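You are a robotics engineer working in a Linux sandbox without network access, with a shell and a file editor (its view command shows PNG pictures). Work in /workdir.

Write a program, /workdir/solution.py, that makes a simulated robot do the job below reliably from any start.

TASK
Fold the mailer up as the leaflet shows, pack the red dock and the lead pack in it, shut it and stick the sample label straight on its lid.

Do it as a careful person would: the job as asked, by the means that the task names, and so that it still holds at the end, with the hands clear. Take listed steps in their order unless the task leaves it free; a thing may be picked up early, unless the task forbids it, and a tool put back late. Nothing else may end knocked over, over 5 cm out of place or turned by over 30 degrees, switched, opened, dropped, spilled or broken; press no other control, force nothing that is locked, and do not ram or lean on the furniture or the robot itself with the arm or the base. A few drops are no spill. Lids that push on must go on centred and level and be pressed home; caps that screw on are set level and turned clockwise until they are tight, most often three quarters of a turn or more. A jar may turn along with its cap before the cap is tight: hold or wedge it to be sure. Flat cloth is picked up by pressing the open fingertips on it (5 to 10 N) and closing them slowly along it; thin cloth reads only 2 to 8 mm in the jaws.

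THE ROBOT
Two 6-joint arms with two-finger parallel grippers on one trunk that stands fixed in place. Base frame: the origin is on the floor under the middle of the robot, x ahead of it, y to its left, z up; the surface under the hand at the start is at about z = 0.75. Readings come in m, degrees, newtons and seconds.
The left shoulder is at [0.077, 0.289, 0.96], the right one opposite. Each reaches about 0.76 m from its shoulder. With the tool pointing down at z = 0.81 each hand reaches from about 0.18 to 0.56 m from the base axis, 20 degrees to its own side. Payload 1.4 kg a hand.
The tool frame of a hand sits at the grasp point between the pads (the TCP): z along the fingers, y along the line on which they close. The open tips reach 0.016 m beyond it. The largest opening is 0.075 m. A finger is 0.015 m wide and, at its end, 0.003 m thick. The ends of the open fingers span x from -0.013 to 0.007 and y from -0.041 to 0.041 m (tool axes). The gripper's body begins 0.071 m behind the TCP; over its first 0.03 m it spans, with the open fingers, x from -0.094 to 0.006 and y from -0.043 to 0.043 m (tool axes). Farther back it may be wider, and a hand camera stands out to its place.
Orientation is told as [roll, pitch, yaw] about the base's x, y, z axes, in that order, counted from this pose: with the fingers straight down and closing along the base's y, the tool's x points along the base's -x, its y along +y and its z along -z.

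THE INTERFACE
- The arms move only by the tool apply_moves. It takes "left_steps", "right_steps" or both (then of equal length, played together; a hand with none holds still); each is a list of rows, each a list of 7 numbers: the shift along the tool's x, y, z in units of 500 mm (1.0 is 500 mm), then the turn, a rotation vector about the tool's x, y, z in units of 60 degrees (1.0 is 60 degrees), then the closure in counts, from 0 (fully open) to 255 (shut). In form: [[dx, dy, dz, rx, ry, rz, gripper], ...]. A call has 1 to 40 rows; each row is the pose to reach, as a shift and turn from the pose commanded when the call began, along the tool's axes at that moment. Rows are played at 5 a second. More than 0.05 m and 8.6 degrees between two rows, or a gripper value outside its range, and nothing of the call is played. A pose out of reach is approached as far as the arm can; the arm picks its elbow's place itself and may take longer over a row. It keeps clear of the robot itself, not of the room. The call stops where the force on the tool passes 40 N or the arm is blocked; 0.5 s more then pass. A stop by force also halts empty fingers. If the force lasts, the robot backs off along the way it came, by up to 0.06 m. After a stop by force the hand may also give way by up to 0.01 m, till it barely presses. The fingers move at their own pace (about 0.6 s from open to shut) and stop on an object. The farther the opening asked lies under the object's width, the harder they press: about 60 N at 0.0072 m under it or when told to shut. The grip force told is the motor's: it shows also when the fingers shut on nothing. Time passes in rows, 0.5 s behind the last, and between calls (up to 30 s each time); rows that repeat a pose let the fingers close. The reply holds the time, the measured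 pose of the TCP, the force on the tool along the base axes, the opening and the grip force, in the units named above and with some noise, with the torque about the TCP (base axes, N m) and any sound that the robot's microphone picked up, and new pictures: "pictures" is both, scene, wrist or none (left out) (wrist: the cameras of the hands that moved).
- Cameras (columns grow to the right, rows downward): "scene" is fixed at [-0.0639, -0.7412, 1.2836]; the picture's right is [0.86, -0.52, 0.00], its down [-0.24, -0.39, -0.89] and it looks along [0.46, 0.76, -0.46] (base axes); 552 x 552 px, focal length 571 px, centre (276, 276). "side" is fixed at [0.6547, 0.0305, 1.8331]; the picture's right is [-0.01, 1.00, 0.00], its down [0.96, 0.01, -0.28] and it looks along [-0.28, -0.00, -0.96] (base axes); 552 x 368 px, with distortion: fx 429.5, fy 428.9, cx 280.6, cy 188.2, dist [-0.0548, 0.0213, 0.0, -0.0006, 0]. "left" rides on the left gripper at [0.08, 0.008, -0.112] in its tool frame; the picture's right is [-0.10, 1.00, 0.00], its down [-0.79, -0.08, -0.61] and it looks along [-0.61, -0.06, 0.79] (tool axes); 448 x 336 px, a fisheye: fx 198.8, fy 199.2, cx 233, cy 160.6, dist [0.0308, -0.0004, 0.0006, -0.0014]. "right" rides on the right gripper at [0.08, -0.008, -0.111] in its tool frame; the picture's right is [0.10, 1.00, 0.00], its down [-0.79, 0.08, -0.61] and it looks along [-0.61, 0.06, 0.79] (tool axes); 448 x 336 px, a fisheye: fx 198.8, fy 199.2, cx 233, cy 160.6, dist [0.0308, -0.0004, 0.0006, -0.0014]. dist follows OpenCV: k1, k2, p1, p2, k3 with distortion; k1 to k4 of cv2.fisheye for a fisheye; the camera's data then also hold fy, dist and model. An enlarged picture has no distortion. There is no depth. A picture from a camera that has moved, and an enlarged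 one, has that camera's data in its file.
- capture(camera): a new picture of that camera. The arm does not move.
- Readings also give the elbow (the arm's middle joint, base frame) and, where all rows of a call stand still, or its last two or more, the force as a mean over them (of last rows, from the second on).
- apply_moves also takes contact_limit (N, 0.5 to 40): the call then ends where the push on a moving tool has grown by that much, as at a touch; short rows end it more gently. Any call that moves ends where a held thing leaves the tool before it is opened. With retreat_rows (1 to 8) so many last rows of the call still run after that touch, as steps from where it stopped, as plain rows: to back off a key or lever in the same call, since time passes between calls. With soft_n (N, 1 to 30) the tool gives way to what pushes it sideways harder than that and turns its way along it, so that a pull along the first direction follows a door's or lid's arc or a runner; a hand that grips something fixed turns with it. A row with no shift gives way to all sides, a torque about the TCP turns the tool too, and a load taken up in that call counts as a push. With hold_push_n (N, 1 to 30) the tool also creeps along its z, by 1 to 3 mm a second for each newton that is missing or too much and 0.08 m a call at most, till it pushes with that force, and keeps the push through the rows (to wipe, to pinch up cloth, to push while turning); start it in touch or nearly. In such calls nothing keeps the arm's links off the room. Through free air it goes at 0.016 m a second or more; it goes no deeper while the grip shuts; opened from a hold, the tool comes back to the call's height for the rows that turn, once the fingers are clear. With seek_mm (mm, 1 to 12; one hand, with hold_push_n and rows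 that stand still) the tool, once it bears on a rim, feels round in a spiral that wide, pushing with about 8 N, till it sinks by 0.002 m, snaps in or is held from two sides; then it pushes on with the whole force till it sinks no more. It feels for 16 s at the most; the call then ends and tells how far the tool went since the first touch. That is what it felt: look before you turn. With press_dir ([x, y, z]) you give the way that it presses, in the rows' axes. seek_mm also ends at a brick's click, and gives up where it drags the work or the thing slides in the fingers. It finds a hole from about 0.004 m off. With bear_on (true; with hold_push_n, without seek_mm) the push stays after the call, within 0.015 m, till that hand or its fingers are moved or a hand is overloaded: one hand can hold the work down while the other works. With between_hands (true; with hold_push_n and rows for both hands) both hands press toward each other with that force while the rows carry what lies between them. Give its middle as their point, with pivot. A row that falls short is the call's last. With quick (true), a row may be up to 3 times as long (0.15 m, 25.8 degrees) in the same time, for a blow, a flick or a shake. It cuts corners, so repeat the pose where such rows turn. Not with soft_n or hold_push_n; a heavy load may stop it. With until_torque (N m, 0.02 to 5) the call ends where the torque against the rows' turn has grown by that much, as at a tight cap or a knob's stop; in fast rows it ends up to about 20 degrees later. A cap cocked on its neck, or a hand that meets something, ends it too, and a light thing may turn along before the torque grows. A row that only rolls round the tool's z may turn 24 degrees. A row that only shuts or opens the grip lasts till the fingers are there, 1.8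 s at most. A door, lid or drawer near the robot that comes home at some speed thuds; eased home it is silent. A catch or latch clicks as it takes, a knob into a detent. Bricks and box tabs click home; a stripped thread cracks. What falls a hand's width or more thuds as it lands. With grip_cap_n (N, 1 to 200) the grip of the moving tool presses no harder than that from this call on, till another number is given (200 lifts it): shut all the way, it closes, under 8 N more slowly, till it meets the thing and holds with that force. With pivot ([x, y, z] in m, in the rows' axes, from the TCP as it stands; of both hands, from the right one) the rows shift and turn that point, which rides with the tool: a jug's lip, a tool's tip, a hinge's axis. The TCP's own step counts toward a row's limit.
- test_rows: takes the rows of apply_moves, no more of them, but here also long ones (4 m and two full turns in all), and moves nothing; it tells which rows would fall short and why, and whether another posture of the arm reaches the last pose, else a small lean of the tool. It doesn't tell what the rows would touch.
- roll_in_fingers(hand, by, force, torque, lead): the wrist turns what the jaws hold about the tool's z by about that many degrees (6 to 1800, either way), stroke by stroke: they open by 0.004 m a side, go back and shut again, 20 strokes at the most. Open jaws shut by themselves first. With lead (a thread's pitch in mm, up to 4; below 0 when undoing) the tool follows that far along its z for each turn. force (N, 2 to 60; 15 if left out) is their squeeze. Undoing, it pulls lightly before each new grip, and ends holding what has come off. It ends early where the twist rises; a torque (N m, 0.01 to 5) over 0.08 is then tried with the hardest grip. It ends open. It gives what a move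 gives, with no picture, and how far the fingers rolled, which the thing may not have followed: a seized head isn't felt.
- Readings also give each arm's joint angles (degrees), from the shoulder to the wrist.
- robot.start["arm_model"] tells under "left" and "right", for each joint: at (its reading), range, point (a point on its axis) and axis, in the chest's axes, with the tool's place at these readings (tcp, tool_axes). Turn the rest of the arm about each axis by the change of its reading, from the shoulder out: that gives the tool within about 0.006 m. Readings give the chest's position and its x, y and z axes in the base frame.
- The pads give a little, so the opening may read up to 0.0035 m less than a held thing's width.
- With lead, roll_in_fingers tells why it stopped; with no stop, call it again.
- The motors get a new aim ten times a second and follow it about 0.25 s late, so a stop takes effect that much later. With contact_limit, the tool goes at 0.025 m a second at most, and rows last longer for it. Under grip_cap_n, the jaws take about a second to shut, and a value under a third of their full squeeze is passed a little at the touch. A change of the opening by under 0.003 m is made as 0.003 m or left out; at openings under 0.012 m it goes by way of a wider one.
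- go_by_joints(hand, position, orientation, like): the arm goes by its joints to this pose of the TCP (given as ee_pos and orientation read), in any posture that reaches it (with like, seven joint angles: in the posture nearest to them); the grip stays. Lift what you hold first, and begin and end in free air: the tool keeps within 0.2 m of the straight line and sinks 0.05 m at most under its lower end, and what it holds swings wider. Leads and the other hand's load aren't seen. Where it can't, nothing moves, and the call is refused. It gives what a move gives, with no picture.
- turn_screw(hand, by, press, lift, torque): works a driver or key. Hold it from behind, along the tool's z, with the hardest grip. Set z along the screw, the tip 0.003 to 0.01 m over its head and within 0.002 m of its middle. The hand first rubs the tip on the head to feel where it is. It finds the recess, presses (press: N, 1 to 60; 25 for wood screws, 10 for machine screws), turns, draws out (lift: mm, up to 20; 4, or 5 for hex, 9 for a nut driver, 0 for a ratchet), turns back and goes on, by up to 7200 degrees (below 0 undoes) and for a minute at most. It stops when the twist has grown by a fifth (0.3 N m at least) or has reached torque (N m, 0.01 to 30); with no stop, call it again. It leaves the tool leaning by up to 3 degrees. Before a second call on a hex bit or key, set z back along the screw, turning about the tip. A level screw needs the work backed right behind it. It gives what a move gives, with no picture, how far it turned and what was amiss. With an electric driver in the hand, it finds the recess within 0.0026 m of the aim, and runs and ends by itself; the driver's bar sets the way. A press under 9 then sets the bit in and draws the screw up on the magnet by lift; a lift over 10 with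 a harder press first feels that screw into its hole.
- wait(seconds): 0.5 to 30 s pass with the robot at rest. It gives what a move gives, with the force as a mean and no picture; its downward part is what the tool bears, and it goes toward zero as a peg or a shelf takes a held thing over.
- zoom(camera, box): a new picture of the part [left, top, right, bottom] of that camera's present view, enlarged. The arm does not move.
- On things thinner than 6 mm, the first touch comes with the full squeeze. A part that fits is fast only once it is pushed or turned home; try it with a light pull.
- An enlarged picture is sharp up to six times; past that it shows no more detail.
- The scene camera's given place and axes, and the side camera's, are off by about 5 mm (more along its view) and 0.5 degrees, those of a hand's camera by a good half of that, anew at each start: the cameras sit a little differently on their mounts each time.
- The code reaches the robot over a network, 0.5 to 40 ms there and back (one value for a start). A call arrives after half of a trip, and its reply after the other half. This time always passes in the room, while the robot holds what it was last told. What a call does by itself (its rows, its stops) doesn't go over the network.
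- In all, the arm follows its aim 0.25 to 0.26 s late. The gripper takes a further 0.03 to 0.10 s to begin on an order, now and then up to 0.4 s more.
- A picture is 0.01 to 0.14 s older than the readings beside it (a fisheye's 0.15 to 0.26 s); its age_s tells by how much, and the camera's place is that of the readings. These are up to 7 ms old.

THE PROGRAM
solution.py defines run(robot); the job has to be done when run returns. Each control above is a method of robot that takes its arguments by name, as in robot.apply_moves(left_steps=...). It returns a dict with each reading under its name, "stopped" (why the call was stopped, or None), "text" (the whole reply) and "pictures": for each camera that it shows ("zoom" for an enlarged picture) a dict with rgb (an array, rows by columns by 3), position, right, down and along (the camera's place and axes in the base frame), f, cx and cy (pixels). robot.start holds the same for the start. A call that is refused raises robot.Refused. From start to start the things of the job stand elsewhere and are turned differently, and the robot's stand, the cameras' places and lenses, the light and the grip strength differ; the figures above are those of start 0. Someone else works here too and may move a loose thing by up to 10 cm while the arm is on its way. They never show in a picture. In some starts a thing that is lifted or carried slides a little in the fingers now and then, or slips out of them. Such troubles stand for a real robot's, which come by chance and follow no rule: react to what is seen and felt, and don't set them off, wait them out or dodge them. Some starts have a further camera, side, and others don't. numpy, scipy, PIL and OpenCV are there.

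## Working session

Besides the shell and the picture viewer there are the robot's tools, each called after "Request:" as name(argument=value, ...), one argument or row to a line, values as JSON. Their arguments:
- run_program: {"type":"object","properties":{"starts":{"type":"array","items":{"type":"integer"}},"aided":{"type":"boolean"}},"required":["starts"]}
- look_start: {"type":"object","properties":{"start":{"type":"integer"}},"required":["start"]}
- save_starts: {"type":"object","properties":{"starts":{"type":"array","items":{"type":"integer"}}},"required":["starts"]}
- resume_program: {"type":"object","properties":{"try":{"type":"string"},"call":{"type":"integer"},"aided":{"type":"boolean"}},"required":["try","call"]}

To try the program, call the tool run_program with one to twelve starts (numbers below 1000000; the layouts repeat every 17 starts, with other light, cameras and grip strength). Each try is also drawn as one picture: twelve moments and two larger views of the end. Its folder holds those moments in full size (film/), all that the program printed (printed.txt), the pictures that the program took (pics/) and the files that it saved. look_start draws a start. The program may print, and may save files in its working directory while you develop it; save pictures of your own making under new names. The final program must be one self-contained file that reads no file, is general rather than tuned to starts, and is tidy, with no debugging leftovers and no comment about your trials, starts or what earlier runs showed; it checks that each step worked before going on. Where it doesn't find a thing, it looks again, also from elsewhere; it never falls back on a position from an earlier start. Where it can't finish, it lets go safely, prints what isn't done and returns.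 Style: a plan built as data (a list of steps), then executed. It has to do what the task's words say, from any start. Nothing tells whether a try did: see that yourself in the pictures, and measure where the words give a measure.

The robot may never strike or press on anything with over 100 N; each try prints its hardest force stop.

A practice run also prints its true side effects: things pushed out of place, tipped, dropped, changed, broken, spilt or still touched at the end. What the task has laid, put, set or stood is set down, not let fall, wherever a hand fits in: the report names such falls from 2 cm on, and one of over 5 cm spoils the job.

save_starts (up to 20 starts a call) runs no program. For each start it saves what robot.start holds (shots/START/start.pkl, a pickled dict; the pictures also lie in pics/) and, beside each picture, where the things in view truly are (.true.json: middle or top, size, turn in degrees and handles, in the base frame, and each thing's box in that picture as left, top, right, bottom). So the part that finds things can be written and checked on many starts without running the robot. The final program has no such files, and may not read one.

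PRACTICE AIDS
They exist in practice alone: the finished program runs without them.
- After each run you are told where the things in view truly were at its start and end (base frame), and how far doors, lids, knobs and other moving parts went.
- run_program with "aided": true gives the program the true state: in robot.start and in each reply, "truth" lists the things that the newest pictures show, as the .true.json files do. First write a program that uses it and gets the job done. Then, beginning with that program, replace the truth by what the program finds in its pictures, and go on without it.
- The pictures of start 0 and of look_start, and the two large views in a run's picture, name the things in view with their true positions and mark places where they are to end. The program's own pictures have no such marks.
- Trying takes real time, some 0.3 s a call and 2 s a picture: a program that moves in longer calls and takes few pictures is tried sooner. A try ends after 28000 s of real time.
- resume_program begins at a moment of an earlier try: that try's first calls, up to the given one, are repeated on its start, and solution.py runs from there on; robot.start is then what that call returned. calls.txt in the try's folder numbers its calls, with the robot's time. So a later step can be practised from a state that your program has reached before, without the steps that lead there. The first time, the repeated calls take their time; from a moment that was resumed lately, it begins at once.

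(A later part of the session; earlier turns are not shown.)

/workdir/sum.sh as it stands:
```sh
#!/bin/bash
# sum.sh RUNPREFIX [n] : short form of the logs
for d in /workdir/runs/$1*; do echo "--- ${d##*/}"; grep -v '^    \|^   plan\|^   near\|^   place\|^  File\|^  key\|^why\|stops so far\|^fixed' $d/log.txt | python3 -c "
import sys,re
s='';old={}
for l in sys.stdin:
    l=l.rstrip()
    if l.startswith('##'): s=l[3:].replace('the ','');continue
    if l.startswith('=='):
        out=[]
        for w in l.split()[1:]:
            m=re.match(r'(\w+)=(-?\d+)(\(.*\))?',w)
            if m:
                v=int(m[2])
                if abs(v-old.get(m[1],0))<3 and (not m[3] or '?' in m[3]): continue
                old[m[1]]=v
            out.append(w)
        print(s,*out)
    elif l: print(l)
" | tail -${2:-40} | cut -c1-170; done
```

```bash
cd /workdir && head -60 runs/083_start66/log.txt | cut -c1-190; ./sum.sh 083_start74 70
```

```text
## find the blank
blank 0.8
cal 12 1 0.713301078930784 [np.int64(0), np.int64(0)]
fixed True
fixed True
   find dock 1.0
   find label 2.3
   find pack 1.7
## raise the front wall
   plan right 0 0.28 [ 0.3  0.2  0.8 -0.6 -0.8] 0.22 [-0.8  1.9 -0.1  0.   0.2]
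   near 0.49 [-1.4  0.6 -2.6] [-0.4  0.1 -0.1]
    feel [-1.3]
    feel [0.]
    feel [-2.  -0.9]
     4 @54 [-1.  0.  6.] [0.] -0 [6] -0/0 w 49 50
     5 @55 [-11.  -1.   5.] [1.9] 0 [13] 0/0 w 49 50
     6 @56 [-59. -14. -20.] [2.6] 0 [20] 0/0 w 49 50
TROUBLE the right hand lost its way
== @64 t83 q0.64/1 front=2 M 334 70 16
## raise the front wall
   plan right 0 0.35 [ 0.4  0.5  0.7 -0.6 -0.9] 0.04 [-1.   1.4 -0.2  0.5  0.5]
   near 0.56 [-2.9  0.2 -2.9] [-0.3  0.5  0.2]
    feel [-1.3]
    feel [-0.1]
    feel [-1.  -0.4]
     4 @71 [-0.  0.  4.] [0.] -0 [6] -0/0 w 51 50
     5 @72 [-21.  -5.  -3.] [1.4] 0 [13] 0/0 w 51 50
     6 @73 [-49. -13. -14.] [-0.7] 0 [20] 0/0 w 51 50
TROUBLE the right hand lost its way
== @81 t108 q0.65/1  M 334 69 17
## raise the front wall
   plan right 0 0.33 [ 0.4  0.5  0.7 -0.4 -1.2] 0.23 [-0.9  1.4 -0.1  0.3  0.4]
   near 0.55 [-3.3 -0.4 -2.3] [-0.2  0.6  0.1]
    feel [-0.8]
    feel [-0.7  0.8]
     4 @88 [-1.  0.  5.] [0.] 0 [6] 0/0 w 52 50
     5 @89 [-31.  -7.  -8.] [1.7] 0 [13] 0/0 w 51 50
TROUBLE the right hand lost its way
== @97 t132 q0.62/1  M 334 69 17
## raise the front wall
   plan right 0 0.32 [ 0.4  0.5  0.7 -0.5 -1.1] 0.16 [-1.4  1.2 -0.3 -0.2  0.6]
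   near 0.55 [-3.1 -0.1 -2.6] [-0.2  0.6  0.1]
    feel [-1.]
    feel [-0.8  0.3]
     4 @105 [-0.  0.  5.] [0.] 0 [6] 0/0 w 52 50
     5 @106 [-18.  -4.  -0.] [1.6] 0 [13] 0/0 w 51 50
     6 @107 [-53. -14. -15.] [0.5] 0 [20] 0/0 w 51 50
TROUBLE the right hand lost its way
== @115 t158 q0.64/1 front=2 M 334 70 17
## raise the front wall
   plan right 0 0.31 [ 0.4  0.2  0.8 -0.4 -1.2] 0.04 [-1.1  1.4 -0.   0.3  0.2]
   near 0.55 [-2.9 -0.2 -3. ] [-0.4  0.4  0.1]
    feel [-1.4]
    feel [-0.2]
    feel [-1.  -0.6]
     4 @123 [-0. -0.  4.] [0.] 0 [6] 0/0 w 51 50
     5 @124 [-10.  -1.   4.] [1.4] 0 [13] 0/0 w 51 50
     6 @125 [-56. -15. -18.] [1.8] 0 [20] 0/0 w 51 50
TROUBLE the right hand lost its way
== @133 t184 q0.64/1  M 334 69 17
--- 083_start74
blank 0.8
cal 12 2 0.6840664170498998 [np.int64(0), np.int64(0)]
   find dock 0.7
   find label 2.2
   find pack 1.6
TROUBLE the right hand lost its way
raise front wall @60 t84 q0.65/1 M 347 48 32
TROUBLE the right hand lost its way
raise front wall @76 t108 q0.65/1 M 347 48 32
TROUBLE the right hand lost its way
raise front wall @92 t131 q0.63/1 M 347 48 32
raise front wall @109 t154 q0.65/1 front=9 M 349 49 32
raise front wall @128 t183 q0.65/1 front=50 M 347 47 32
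set front wall upright @146 t222 q0.69/1 front=88 FEL=-9 FER=-8 M 348 47 32
lift a wing @159 t246 q0.67/1 M 352 137 16
   find dock 0.7
   find label 2.1
   find pack 1.6
lift a wing @179 t279 q0.69/1 M 350 118 -7
   find dock 0.6
   find label 2.2
   find pack 1.6
lift a wing @207 t319 q0.68/1 WL=13 M 349 119 -7
lift a wing @224 t345 q0.70/1 WL=38 M 349 118 -7
raise back wall @245 t397 q0.76/1 back=81 BEL=-17 BER=-18 lid=-58 M 349 118 -7
fold in left back ear @263 t433 q0.79/1 back=76 BEL=89 M 349 119 -7
fold in right back ear @281 t468 q0.78/1 back=69 BER=88 M 349 118 -7
fold in left front ear @301 t505 q0.76/1 front=78 FEL=88 M 351 115 -6
   ! 305 stopped in row 1 (right hand): the force on the tool passed its limit at 44 N (the readings are from after the stop); the commanded pose is now the measured one
TROUBLE a move fell short: stopped in row 1 (right hand): the force on the tool passed its limit at 44 N (the readings are from after the stop); the commanded pose is now
fold in right front ear @315 t525 q0.78/1 M 351 115 -6
fold in right front ear @334 t558 q0.75/1 FER=90 M 351 115 -6
kink left flap @351 t583 q0.75/1 IL=27(23) M 351 115 -6
straighten front wall @360 t599 q0.80/1 front=88(92?) IL=27(23) M 351 116 -6
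straighten back wall @369 t616 q0.79/1 back=82(88?) BEL=84 IL=27(23) M 351 115 -6
roll in left wall @379 t638 q0.81/1 front=85 IL=27(23) M 446 105 0
   find dock 0.7
   find label 2.2
   find pack 1.6
roll in left wall @429 t716 q0.73/1 BEL=65(89) front=92 FEL=58(90) IL=48(101) OL=91 TL=31(78) M 445 107 0
TROUBLE there is no room for both hands
fold in left front ear @434 t724 q0.77/1 BEL=54(89?) FEL=85(90) IL=47(101) TL=33(78) M 446 107 0
fold in left back ear @446 t748 q0.74/1 BEL=49(89) FEL=84(90) IL=45(103) TL=34(77) M 451 113 11
   find dock 0.7
   find label 2.2
   find pack 1.5
TROUBLE there is no room for both hands
fold in left back ear @461 t769 q0.76/1 BEL=51(89) IL=44(103) TL=35(77) M 451 113 11
fold in left back ear @473 t792 q0.74/1 BEL=51(89) FEL=84(90) IL=39(103) TL=36(76) M 434 39 14
   find dock 0.6
   find label 2.2
   find pack 1.5
TROUBLE there is no room for both hands
fold in left back ear @488 t812 q0.75/1 BEL=49(89) IL=40(103) TL=38(76) M 434 39 14
TROUBLE there is no room for both hands
fold in left back ear @493 t816 q0.75/1 BEL=51(89) IL=40(103) TL=39(76) M 434 39 14
TROUBLE there is no room for both hands
fold in left back ear @498 t824 q0.75/1 BEL=50(89) IL=42(103) TL=39(76) M 434 39 14
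TROUBLE there is no room for both hands
fold in left back ear @503 t829 q0.75/1 BEL=48(89) IL=41(103) TL=39(76) M 434 39 14
TROUBLE there is no room for both hands
fold in left back ear @508 t835 q0.75/1 BEL=49(89) IL=41(103) TL=37(76) M 434 39 14
GIVEN UP no try to fold in the left back ear worked
END BEL=89 front=90 FER=89 IL=103 OL=90 TL=76 WL=36 M=([0.449, 0.028, 0.751], 13.0, 0) [('sample label', [0.334, 0.44, 0.825], -112.0), ('label feeder', [0.374, 0.424, 0.
```

```bash
cd /workdir && cat src/i_fold.py
```

```text
# ---------------------------------------------------------------- folding
HOLD_N, SCOOP_GAP = 22.0, 0.05
ANY_WAY = np.diag([25.0, 25.0, 55.0])


def panel_pose(room, panel, folds=None):
    return panel_poses(np.eye(4), {**room.folds, **(folds or {})})[panel]


def sprung(folds, kept=0.5):
    """The folds once the hand has let go."""
    return {name: np.sign(a) * np.clip(abs(a) - 22, 0, kept * abs(a)) for name, a in folds.items()}


def at_ease(arm, frame, point, lean=0.45):
    """Axes, in that frame, of a hand that points down and away from its shoulder."""
    outward = unit((apply(frame, point) - CHAIN[arm.hand][0][0]) * [1, 1, 0]) @ frame[:3, :3]
    return pointing(lean * outward - EZ, -outward)


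def bearing(stroke, arm, point, axes, force, freedom, slide=()):
    """One hand's shut fingertips press down on a point during the other one's stroke."""
    states, tips = [k['folds'] for k in stroke.keys], dict(point=point, axes=axes)
    parts = ([key(back=0.07, **tips), key(back=0.008, step=0.014, **dict(tips, point=point + 0.1 * point[2] * EZ))],
             [key(push=-1.5 * EZ, step=0.002, **tips), key(push=-force * EZ, **tips)],
             [key(push=-force * EZ, folds=folds, **tips) for folds in states[stroke.works:stroke.leaves][::-2][:3]],
             [key(push=-1.5 * EZ, folds=states[-1], **tips), key(back=0.07, step=0.015, folds=states[-1], **dict(tips, point=point + 0.3 * point[2] * EZ))])
    return Stroke(arm, stroke.frame, parts, (freedom, ()), ('bench', *(name for name in NAMES if point[2] > 0.03 and arm.hand in name)), slide)


def holding(rig, centre=(0, 0), play=(12, 20), force=HOLD_N):
    """The other hand presses the flat card on the bench during a stroke; centre's y counts toward that hand."""
    def hold(stroke):
        arm = rig.other(stroke.arm)
        point = mm(centre[0], arm.s * centre[1], 1.6)
        return bearing(stroke, arm, point, at_ease(arm, rig.room.M, point), force, ANY_WAY, [mm(play[0], 0, 0), mm(0, play[1], 0)])
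    return hold


def perform(rig, strokes, holds, dwell=0, finish=None):
    """One hand holds the mailer down while the other plays the best of the strokes."""
    stroke, hold = plan_pair(rig.room, strokes, holds)
    arm, tight = stroke.arm, max(stroke.tight, hold.tight)
    if make_room(rig, strokes, tight):
        return
    if tight > 0.9:
        why(stroke, rig.room, Sweep(hold.bodies())), why(hold, rig.room, Sweep(stroke.bodies()))  # DEV
        raise NoRoom('there is no room for both hands')
    rig.room.worked, rig.room.carried = stroke.keys[-1]['folds'], 0
    rig.clear_way(arm, hold.bodies())
    hold.come(rig)
    hold.meet(rig)
    try:
        stroke.begin(rig)
        if not stroke.work(rig):
            raise Trouble('the %s hand lost its way' % arm.hand)
        if dwell:
            rig.wait(dwell)
        if finish:
            finish(stroke, hold)
        stroke.leave(rig)
        rig.flush()
    except Trouble:
        if hold.arm.at_work and gap(hold.arm.pose, hold.poses()[hold.works - 1])[0] < 0.03:
            hold.play(rig, hold.works - 1, hold.works)
            rig.flush()
        draw_back(rig, arm)
        raise
    rig.room.folds.update(rig.room.worked)
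    hold.leave(rig)


def draw_back(rig, arm):
    rig.move(arm, arm.goal, None if arm.load else min(arm.width + 0.016, OPEN))
    rig.rise(arm, 0.065)
    arm.at_work = False
    rig.flush()


def play_alone(rig, stroke, dwell=0):
    log('   plan', stroke.arm.hand, round(stroke.tight, 2), stroke.x.round(1))  # DEV
    rig.clear_way(rig.other(stroke.arm), stroke.bodies())
    stroke.begin(rig)
    worked = {name: a for name, a in stroke.keys[-1]['folds'].items() if name != 'floor'}
    rig.room.worked = {**rig.room.worked, **worked}
    stroke.work(rig)
    if dwell:
        rig.wait(dwell)
    stroke.leave(rig)
    rig.room.folds.update(worked)


def perform_alone(rig, strokes, dwell=0):
    stroke = best_of(strokes, rig.room)
    if not make_room(rig, strokes, stroke.tight):
        play_alone(rig, stroke, dwell)
        rig.room.carried = 0


def scooping(arm, room, panel, edge, inward, moments, slide=()):
    """One pad meets a panel's edge and carries it up, with the other finger over the card.

    A moment gives the folds, how far the edge has climbed the pad, and the push along the card and across it."""
    along, foot, strokes = np.cross(EZ, inward), edge * [1, 1, 0], []
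    start = apply(panel_pose(room, panel), foot)
    gained = np.clip(start[2], 0, 0.01)
    start, down = start - gained * EZ, (-2.0 if start[2] < 0.012 else 0.0) * EZ
    for s in (1, -1):
        axes = pointing(np.tan(np.radians(4)) * inward - EZ, s * along)
        pad, before, work = dict(axes=axes, opening=SCOOP_GAP, finger=-np.sign(axes[:, 1] @ inward), half=PAD), start - 0.008 * inward, []
        for folds, climb, push, lift in moments:
            T = panel_pose(room, panel, folds)
            point, share = apply(T, foot) - max(climb / 1000, gained) * EZ, np.clip(2 * T[:3, 2] @ inward - 0.8, 0, 1)
            work.append(key(point, push=T[:3, :3] @ (push * inward + lift * EZ), folds=folds, share=share, ways=T[:3, 2], **pad))
        after = dict(pad, point=apply(panel_pose(room, panel, sprung(folds)), foot) - 0.012 * inward, share=share, folds=sprung(folds))
        parts = ([key(before, back=0.045, **pad), key(before + 0.008 * EZ, step=0.012, **pad)],
                 [key(before, push=down, step=0.002, feel=[EZ] * bool(down.any()), **pad),
                  key(start, push=moments[0][2] * inward + down, step=0.003, feel=[EX, EY], **pad)],
                 work, [key(back=-0.004, **after), key(back=0.03, step=0.014, **after)])
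        strokes.append(Stroke(arm, room.M, parts, ([15 * inward], [20 * inward, 12 * along, 8 * EZ]), ('bench', panel), slide, 0.04))
        strokes[-1].price[0] = 0.03 + 0.3 * (gained < 0.003)
    return strokes


def arc(creases, rest, peak, lift):
    """The moments of a scoop about creases that bend together. A flat panel is only kinked: friction alone carries its edge."""
    if rest < 2.8:
        return [(dict.fromkeys(creases, a), 0, 3.0 + 0.085 * lift * a, lift * a / 20) for a in (6, 13, 20, 27)]
    angles = [a for a in (14, 25, 40, 56, 72, 90) if rest + 4 < a < peak - 6] + [peak]
    return [(dict.fromkeys(creases, a), np.interp(a, [45, 90], [0, 10]), np.interp(a, [25, 60], [1.2 + lift, 0]),
             lift * min(1, (a - rest) / 26)) for a in angles]


def kinked_wings(rig):
    """The arms on whose side the wing has a kink, else both."""
    return [arm for arm in rig.arms.values() if rig.room.folds['wing ' + arm.hand] > 2.8] or list(rig.arms.values())


def scoop_wing(rig, arms, peak=70):
    room = rig.room
    strokes = [stroke for arm in arms for wing in ['wing ' + arm.hand] for stroke in
               scooping(arm, room, wing, mm(174, arm.s * 128.1, 0), -arm.s * EY, arc([wing], room.folds[wing], peak, 1.7), [mm(3, 0, 0)])]
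    perform(rig, strokes, holding(rig, (155, 15)))


def raise_front(rig, peak=90):
    """Where the front edge is out of reach, a wing is lifted first, as a handle to move the blank by."""
    room = rig.room
    moments = arc(['front'], room.folds['front'], peak, 2.8)
    strokes = [stroke for arm in rig.arms.values()
               for stroke in scooping(arm, room, 'front', mm(-LID_X, arm.s * 36, 0), EX, moments, [mm(0, 8, 0)])]
    try:
        perform(rig, strokes, holding(rig, (12, 0)))
    except NoRoom:
        scoop_wing(rig, kinked_wings(rig))


def lift_wing(rig):
    """Lifts the wing on the side that has more room for raising the back wall."""
    room, choices = rig.room, []
    if room.wing_arm and not room.carried:
        return scoop_wing(rig, [rig.arms[room.wing_arm]])
    for arm in kinked_wings(rig):
        later = copy.copy(room)
        later.folds = {**room.folds, 'wing ' + arm.hand: 36}
        strokes = back_strokes(arm, later)
        M, lowest, staying = best_place(later, strokes, best_of(strokes, later).tight)
        better = lowest + 2 + 3 * room.carried < staying and room.carried < 2
        choices.append((lowest + 2 if better else staying, better, M, arm))
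    _, better, M, arm = min(choices, key=lambda choice: choice[0])
    if better:
        carry(rig, M)
    else:
        room.wing_arm = arm.hand
        scoop_wing(rig, [arm])


def kink_side(rig, side):
    room, s, creases = rig.room, SIDE[side], ['top ' + side, 'inner ' + side]
    moments = [(dict(zip(creases, folds)), 0, push, lift) for folds, push, lift in [((6, 6), 4.2, 0.6), ((13, 13), 5.6, 1.1), ((15, 24), 6.2, 1.4), ((14, 40), 5.5, 1.2)]]
    strokes = [stroke for x in (-24, 24) for stroke in
               scooping(rig.arms[side], room, creases[1], mm(x, s * 211.6, 0), -s * EY, moments, [mm(3, 0, 0)])]
    perform(rig, strokes, holding(rig, (0, 15), (5, 20)))


def pinching(arm, room, panel, point, inward, moments, turn, ending=None, first=None, opening=0.024):
    """The pads take a panel by its faces, from its edge, and lead it through the moments (folds, push, way).

    They meet it as if it had the first folds, and lead it on through the folds of the ending before they let go."""
    if ending is None:
        rest = sprung(moments[-1][0], 0.58)
        ending = [{name: (a + rest[name]) / 2 for name, a in moments[-1][0].items()}, rest]
    strokes, after, fingers = [], {panel: room.folds[panel], **ending[-1]}, rot(EZ, turn) @ inward
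    for s in (1, -1):
        def at(state, **more):
            return key(point, pointing(fingers, s * np.cross(EZ, fingers)), half=NO_PUSH, toward=inward, moved=panel_pose(room, panel, state), **more)
        parts = ([at(first, opening=opening, back=back) for back in (0.06, 0.0)],
                 [at(first, folds=first, feel=feel) for feel in ((), (), (), np.eye(3))],
                 [at(folds, folds=folds, push=push * way, ways=way) for folds, push, way in moments],
                 [at(folds, folds=folds) for folds in ending] + [at(after, folds=after, opening=0.024, back=back, step=0.01) for back in (0.0, 0.0, 0.06)])
        strokes.append(Stroke(arm, room.M, parts, ([12 * EZ], ()), (panel,), (), 0.06))
    return strokes


def back_strokes(arm, room, peak=151, lid=-97):
    angles = [a for a in (8, 25, 50, 75, 98, 120, 138) if room.folds['back'] + 4 < a < peak - 6] + [peak]
    moments = [({'back': a, 'lid': min(room.folds['lid'], np.interp(a, [20, peak], [0, lid]))}, np.interp(a, [0, 45], [0, 4.5]), rot(-EY, a) @ EZ)
               for a in angles]
    return pinching(arm, room, 'wing ' + arm.hand, mm(170, arm.s * 102, 0.8), -arm.s * EY, moments, 25 * arm.s)


def raise_back(rig):
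    """A lifted wing is the handle that leads the lid, and with it the back wall."""
    arm = max(rig.arms.values(), key=lambda arm: rig.room.folds['wing ' + arm.hand])
    perform(rig, back_strokes(arm, rig.room), holding(rig, (-28, 20), (4, 20)), dwell=16)


def on_face(room, panel, spot, folds):
    """The part of a key that puts the fingers against a panel's outer face."""
    T = panel_pose(room, panel, folds)
    return dict(point=apply(T, spot), toward=T[:3, 2], against=PANEL_SLABS[list(PANELS).index(panel)] @ inv(T))


def pressing(arm, room, panel, spot, peak, force, axes, slide=(), reach=0.07, freedom=1.0, lead=15, beside=()):
    """The shut fingers, turned like axes(angle), push a standing panel at spot(angle) round its crease, to the peak angle and back."""
    rest = room.folds[panel]
    after = {panel: max(rest, 0.58 * peak)}

    def at(angle, **more):
        return key(axes=axes(angle), share=np.clip((angle - rest) / (peak - rest), 0, 1), **on_face(room, panel, spot(angle), {panel: angle}), **more)
    work = []
    for angle in np.linspace(rest, peak, int((peak - rest) / 22) + 2)[1:]:
        way = panel_pose(room, panel, {panel: angle})[:3, 2]
        work.append(at(angle, folds={panel: angle}, push=force * np.interp(angle - rest, [0, 20, 100], [0, 0.5, 1]) * way, ways=way))
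    clear = after[panel] - 22
    parts = ([at(rest - lead, back=0.07), at(rest - lead, back=0.035, step=0.014), at(rest - lead, step=0.01)], [], work,
             [at(a, folds={panel: max(a, after[panel])}, step=0.01) for a in np.linspace(peak, clear, 4)[1:]]
             + [at(clear, folds=after, back=0.06, step=0.014)])
    return Stroke(arm, room.M, parts, (freedom * ANY_WAY, 0.5 * ANY_WAY), (panel, *beside), slide, reach)


def overfold_front(rig, peak=147):
    room = rig.room
    strokes = [pressing(arm, room, 'front', lambda _: mm(-101, arm.s * 38, 0), peak, 3.6, lambda _: at_ease(arm, room.M, mm(-60, 0, 0), 0.6), [mm(0, 8, 0)])
               for arm in rig.arms.values()]
    perform(rig, strokes, holding(rig, (32, 0), (4, 28), 14), dwell=15)


def fold_ear(rig, end, side, peak=152):
    """The ear is pushed low down and with the very tips, which leaves its wall standing."""
    room, s, arm, ear = rig.room, SIDE[side], rig.arms[side], end + ' ear ' + side
    strokes = []

    def spot(angle):
        raised = 31 * np.sin(np.radians(angle)) * np.cos(np.radians(room.folds['back']))
        return mm(max(74 - raised, 65) if end == 'back' else -66, s * np.interp(angle, [-20, 20], [118, 112]), 0)
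    for swing in (-1, 0, 1):
        def axes(angle):
            fingers, toward = unit([0.2, -s * np.interp(angle, [20, 110], [0.9 if end == 'back' else 0.4, 0.3]), -1]), panel_pose(room, ear, {ear: angle})[:3, 2]
            fingers += max(0, np.interp(angle, [0, 60], [0.1, 0.42]) - fingers @ toward) * toward
            return pointing(fingers, rot(EZ, swing * np.interp(angle, [30, 140], [20, 70])) @ -EX)
        strokes.append(pressing(arm, room, ear, spot, peak, 0.45, axes, reach=0.025, freedom=0.5, lead=11))
    perform(rig, strokes, holding(rig, (0, 30), (5, 15), 14), dwell=8)


def righting(arm, room, end):
    """Pressing an ear down on the floor stands its wall upright."""
    ear, spot, strokes = end + ' ear ' + arm.hand, mm(112 if end == 'back' else -112, arm.s * 95, 0.8), []
    for camera in (EY, -EY):
        def at(angle, **more):
            axes = pointing(at_ease(arm, room.M, spot * [0.3, 0.8, 0], 0.25)[:, 2], camera)
            return key(apply(panel_pose(room, ear, {end: angle}), spot), axes, half=NO_PUSH, folds={end: angle}, **more)
        parts = ([at(room.folds[end], back=0.045), at(room.folds[end], back=0.01)], [], [at(92, push=-3 * EZ, step=0.003)],
                 [at(85), at(85, back=0.045)])
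        strokes.append(Stroke(arm, room.M, parts, ([12 * EX, 8 * EY, 20 * EZ], ()), (ear,)))
    return strokes


def right_wall(rig, end):
    perform_alone(rig, [stroke for arm in rig.arms.values() for stroke in righting(arm, rig.room, end)])


def tip_back(rig):
    """The fingers lie across the front wall's top edge and bring it down."""
    room, strokes = rig.room, []
    tilts = blend(room.folds['floor'], np.eye(4), [0, 0.3, 0.6, 0.9])
    for arm in rig.arms.values():
        for camera in (EX, -EX):
            def at(D, height, **more):
                edge = apply(panel_pose(room, 'front', {'floor': D}), mm(-LID_X, 45 * arm.s, 0))
                return key(edge + height * EZ, pointing([0.6, -0.55 * arm.s, -0.55], camera), back=-0.022, half=NO_PUSH, folds={'floor': D}, **more)
            parts = [at(tilts[0], 0.06), at(tilts[0], 0.035)], [], [at(D, 0.01) for D in tilts], [at(np.eye(4), 0.07)]
            strokes.append(Stroke(arm, room.M, parts, (np.diag([7, 7, 12]), ()), NAMES, reach=0.07))
    try:
        play_alone(rig, best_of(strokes, room))
    finally:
        del room.folds['floor']


def from_above(room, panel, spot, camera, lean, folds=None):
    """The part of a key that puts a standing panel between the pads, leaning in its plane."""
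    T = panel_pose(room, panel, folds)
    along = unit(np.cross(EZ, T[:3, 2]))
    along *= np.sign(along @ camera)
    return dict(point=apply(T, spot), axes=pointing(along * (along @ lean) - unit(EZ - T[2, 2] * T[:3, 2]), along), half=NO_PUSH, folds=folds)


def handles(rig):
    """The raised panels that a hand can move the mailer by."""
    return [(arm, panel, spot) for arm in rig.arms.values()
            for panel, spot, least in (('front', mm(-96, arm.s * 28, 0.8), 35), ('wing ' + arm.hand, mm(170, arm.s * 104, 0.8), 26))
            if not arm.load and rig.room.folds[panel] > least and rig.room.folds['lid' if panel == 'front' else 'back'] < 15]


def carry(rig, M):
    """Slides the mailer to another place, or as far toward it as a hand reaches."""
    room = rig.room
    room.carried += 1
    for share in (1, 0.6, 0.3):
        moves, strokes = blend(np.eye(4), inv(room.M) @ M, [share / 2, share]), []
        for arm, panel, spot in handles(rig):
            crease = PANELS[panel][2]
            for camera in (crease, -crease):
                pads = from_above(room, panel, spot, camera, at_ease(arm, room.M, spot, 0.3)[:, 2])
                there = dict(pads, moved=moves[-1], folds={'floor': moves[-1]})
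                parts = ([key(opening=0.024, back=back, **pads) for back in (0.06, 0.0)], [key(**pads)] * 4,
                         [key(ways=[EX, EY], **dict(pads, moved=D, folds={'floor': D})) for D in moves],
                         [key(**there)] + [key(opening=0.024, back=back, step=0.01, **there) for back in (0.0, 0.0, 0.06)])
                strokes.append(Stroke(arm, room.M, parts, ([15 * panel_pose(room, panel)[:3, 2]], ()), (panel,), reach=0.04))
        if (stroke := best_of(strokes, room)).tight < 0.85:
            break
    play_alone(rig, stroke)
    room.M = room.M @ moves[-1]


def best_place(room, strokes, tight, also=(), leeway=1.0):
    """Where the mailer lies free and one of the strokes has room, and also one of each further list, near where both hands work at ease.

    Gives that place, its cost, and the cost of staying so tight."""
    rim = placed_edges(all_poses(np.eye(4), room.folds), slice(None, None, 2))[0]
    fixtures, middle, scale = np.array([BODY['trunk'], *room.things.values()]), [0.375, 0, 0], leeway * np.array([0.04, 0.05, 8])
    here = (np.r_[room.M[:2, 3], yaw_of(room.M)] - middle) / scale

    def place(X):
        return flat_pose(*(middle + scale * X[..., :3]).T)

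    def from_things(X):
        return slab_distances(fixtures, apply(place(X), rim[None])).min((0, 2))
    apart_here = from_things(here[None])[0]

    def cramped(stroke, X, choices):
        return 20 * stroke.tightness(choices, room, moves=place(X) @ inv(room.M)).max(0) ** 2

    def lying(X):
        on_way = [from_things(here + t * (X - here)) + max(0.022 - apart_here - 0.025 * t, 0) for t in (0.15, 0.3, 0.5, 0.75)]
        apart = np.min([from_things(X), *on_way], 0)
        from_edge = room.free_bench(apply(place(X), rim[None, rim[:, 2] < 0.03])).min(1)
        lacking = np.maximum([(0.022 - apart) / 0.008, (0.01 - apart) / 0.002, (0.018 - from_edge) / 0.005], 0)
        further = sum(np.min([cramped(stroke, X, np.tile(stroke.x, (len(X), 1))) for stroke in group], 0) for group in also)
        return (lacking ** 2).sum(0) + (X ** 2).sum(1) + further
    first, found = search(lying, 3, here / 2, count=20, rounds=4, spread=1.5)[1], []
    for stroke in strokes:
        def cost(X):
            return lying(X[:, :3]) + cramped(stroke, X, X[:, 3:]) + 10 * X[:, 3:] ** 2 @ stroke.price
        found.append(search(cost, 3 + stroke.size, np.r_[first, np.zeros(stroke.size)], count=24, rounds=6))
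    lowest, x = min(found, key=lambda result: result[0])
    log('   place', round(lowest, 1), round(lying(here[None])[0], 1), round(tight, 2), place(x)[:2, 3], round(yaw_of(place(x))))  # DEV
    return place(x), lowest, lying(here[None])[0] + 20 * tight ** 2


def make_room(rig, strokes, tight):
    """Moves the mailer to where the strokes are less tight. False if it lies well enough, or as well as it can."""
    if tight < (0.9 if rig.room.placed else 0.6) or rig.room.carried >= 2 or not handles(rig):
        return False
    M, lowest, staying = best_place(rig.room, strokes, tight if tight > 0.9 else min(stroke.tight for stroke in strokes))
    if better := lowest < staying - 1.5 and max(np.divide(gap(M, rig.room.M), (0.012, 4))) > 1:
        carry(rig, M)
    return better


def side_folds(side, outer, rolled):
    top = max(12, rolled - 125)
    return {'outer ' + side: outer, 'top ' + side: top, 'inner ' + side: rolled - top}


# Lifting a side: the outer wall's angle, both upper creases', the hand's lean outward, the opening (mm), and the push inward and upward.
LIFTING = [(4, 60, 32, 0, 0.9, 1.6), (26, 56, 32, 0, 0.6, 1.2), (50, 54, 34, 30, 0.4, 0.8), (72, 54, 38, 64, 0.3, 0.2), (86, 60, 40, 64, 0.6, -0.8)]
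# Rolling it in: both upper creases, the outer fingertip's height, the hand's lean outward and toward the robot, the opening, and the push.
ROLLING = [(73, 50, 32, 23, 58, 1.5, -1.6), (91, 49, 20, 24, 52, 1.8, -2), (112, 43, 10, 27, 46, 1.8, -2.2),
           (137, 30, 5, 31, 36, 1.6, -2.4), (157, 17, 0, 35, 26, 1.2, -2.4), (180, 16, 0, 36, 2, 1.2, -2)]
PALM = mm(5, 0, -76)


def rolling(arm, room, side):
    """One finger gets under the kinked side flap and lifts it. The other one then keeps the outer wall up while the jaws roll the flap in.

    They squeeze the inner wall against the ears, where the slot is, and the palm presses the tab home."""
    s, inner = SIDE[side], 'inner ' + side
    outer, rolled, inward = room.folds['outer ' + side], room.folds['top ' + side] + room.folds[inner], -s * EY
    home = dict.fromkeys(side_folds(side, 90, 180), 90.0)

    def axes(outward, backward):
        return rot(-s * EX, outward) @ rot(-EY, backward) @ DOWN

    def lifting(a, b, outward, opening, push, lift):
        folds = side_folds(side, a, max(b, rolled + 8))
        return key(axes=axes(outward, 23), opening=opening / 1000, finger=-s, half=PAD, folds=folds, push=push * inward + lift * EZ,
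                   ways=[inward, EZ], share=1 - a / 90, **on_face(room, inner, mm(0, s * (INNER_Y + 44), 0), folds))

    def backing(a, b, height, outward, backward, opening, push, lift):
        folds, x = side_folds(side, a, b), np.interp(backward, [23, 38], [0, 18])
        return key(axes=axes(outward, backward), opening=opening / 1000, finger=s, half=PAD, folds=folds, push=push * inward + lift * EZ,
                   ways=[inward, EZ][int(a > 86):], **on_face(room, 'outer ' + side, mm(x, s * (TOP_Y - 64 + height), 0), folds))

    def astride(y, z, opening, out=0.0, down=0.0, **more):
        push = np.r_[-out * inward - down * EZ, np.cross(axes(0, 38) @ PALM, -down * EZ)]
        return key(mm(18, s * y, z), axes(0, 38), opening, push, home, -s, NO_PUSH, **more)
    if outer > 30 and rolled > 60:
        behind = dict(backing(outer - 8, rolled, 48, 44, 23, 58, 0, 0), folds={})
        parts = [[dict(behind, back=0.06)], [dict(behind, back=0.01)],
                 [backing(a, rolled, 50, 44, 23, 58, push, 0) for a, push in ((56, 0.5), (72, 1.5), (90, 2.5)) if a > outer - 8]]
    else:
        edge = apply(panel_pose(room, inner), mm(0, s * 213, 0))
        low = dict(axes=axes(30, 23), point=edge - min(edge[2], 0.019) * EZ, share=1)
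        before, down = dict(low, point=low['point'] - 0.012 * inward), (-1.5 if edge[2] < 0.018 else 0.0) * EZ
        parts = [[key(back=0.06, **before), key(back=0.012, step=0.012, **before)],
                 [key(push=down, step=0.005, **before), key(push=down + inward, **dict(low, point=low['point'] + 0.018 * inward))],
                 [lifting(*row) for row in LIFTING if row[0] > outer]]
    parts[2] += [backing(90, *row) for row in ROLLING]
    parts[2] += [astride(77, z, 0.002, out, down, step=0.002, squeeze=8) for z, out, down in [(15, 0, 0), (10, 0, 6), (9, 0, 16), (9, 0, 26)]]
    parts.append([astride(*row, step=0.012) for row in [(72, 14, 0.013), (66, 22, 0.026), (66, 90, 0.026)]])
    return Stroke(arm, room.M, parts, ((), [15 * EY, 3 * EX, 10 * EZ]), ('bench', 'front ear ' + side, 'back ear ' + side, *home), (), 0.11)


def gripping_front(rig, force=14):
    """The other hand takes the front wall from above and bears down on it during a stroke."""
    def hold(stroke):
        room, arm, holds, states = rig.room, rig.other(stroke.arm), [], [k['folds'] for k in stroke.keys]
        for camera in (EY, -EY):
            def at(folds=None, **more):
                return key(**from_above(room, 'front', mm(-94, arm.s * 36, 0.8), camera, -0.5 * arm.s * EY, folds), **more)
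            parts = ([at(opening=0.024, back=back) for back in (0.04, 0.0)], [at()] * 4 + [at(push=-force * EZ)],
                     [at(folds, push=-force * EZ) for folds in states[stroke.works:stroke.leaves][::-4]],
                     [at(states[-1])] + [at(states[-1], opening=0.024, back=back, step=0.01) for back in (0.0, 0.0, 0.04)])
            holds.append(Stroke(arm, room.M, parts, ([12 * panel_pose(room, 'front')[:3, 2]], ()), ('front',), [mm(0, 6, 0)], 0.04))
        return best_of(holds, room, Sweep(stroke.bodies()))
    return hold


def roll_side(rig, side):
    """Where the tab does not click, the other hand stands the back or the front wall up while the palm presses again."""
    room, clicks = rig.room, rig.clicks

    def press_home(stroke, hold):
        room.folds.update(room.worked)
        for end in sorted(('back', 'front'), key=room.folds.get):
            if rig.clicks == clicks and not room.clicked:
                hold.leave(rig)
                prop = best_of(righting(hold.arm, room, end), room, Sweep(stroke.arm.bodies()))
                prop.begin(rig)
                stroke.play(rig, stroke.leaves - 3, stroke.leaves - 2)
                prop.work(rig)
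                stroke.play(rig, stroke.leaves - 4, stroke.leaves)
                rig.wait(0.5)
                log('    again', end, ang(rig, *room.worked), ang(rig, *WATCH))  # DEV
                prop.leave(rig)
    try:
        perform(rig, [rolling(rig.arms[side], room, side)], gripping_front(rig) if room.clicked else holding(rig, (-5, 38), (12, 10), 16), 1, press_home)
    finally:
        rig.squeeze = FULL_SQUEEZE
        if rig.clicks > clicks:
            room.clicked.add(side)
            room.folds.update({'front ear ' + side: 90.0, 'back ear ' + side: 90.0, 'front': 89.0, 'back': 89.0})
        elif 'outer ' + side in room.worked:
            room.folds.update(zip(room.worked, (50, 30, 72)))
```

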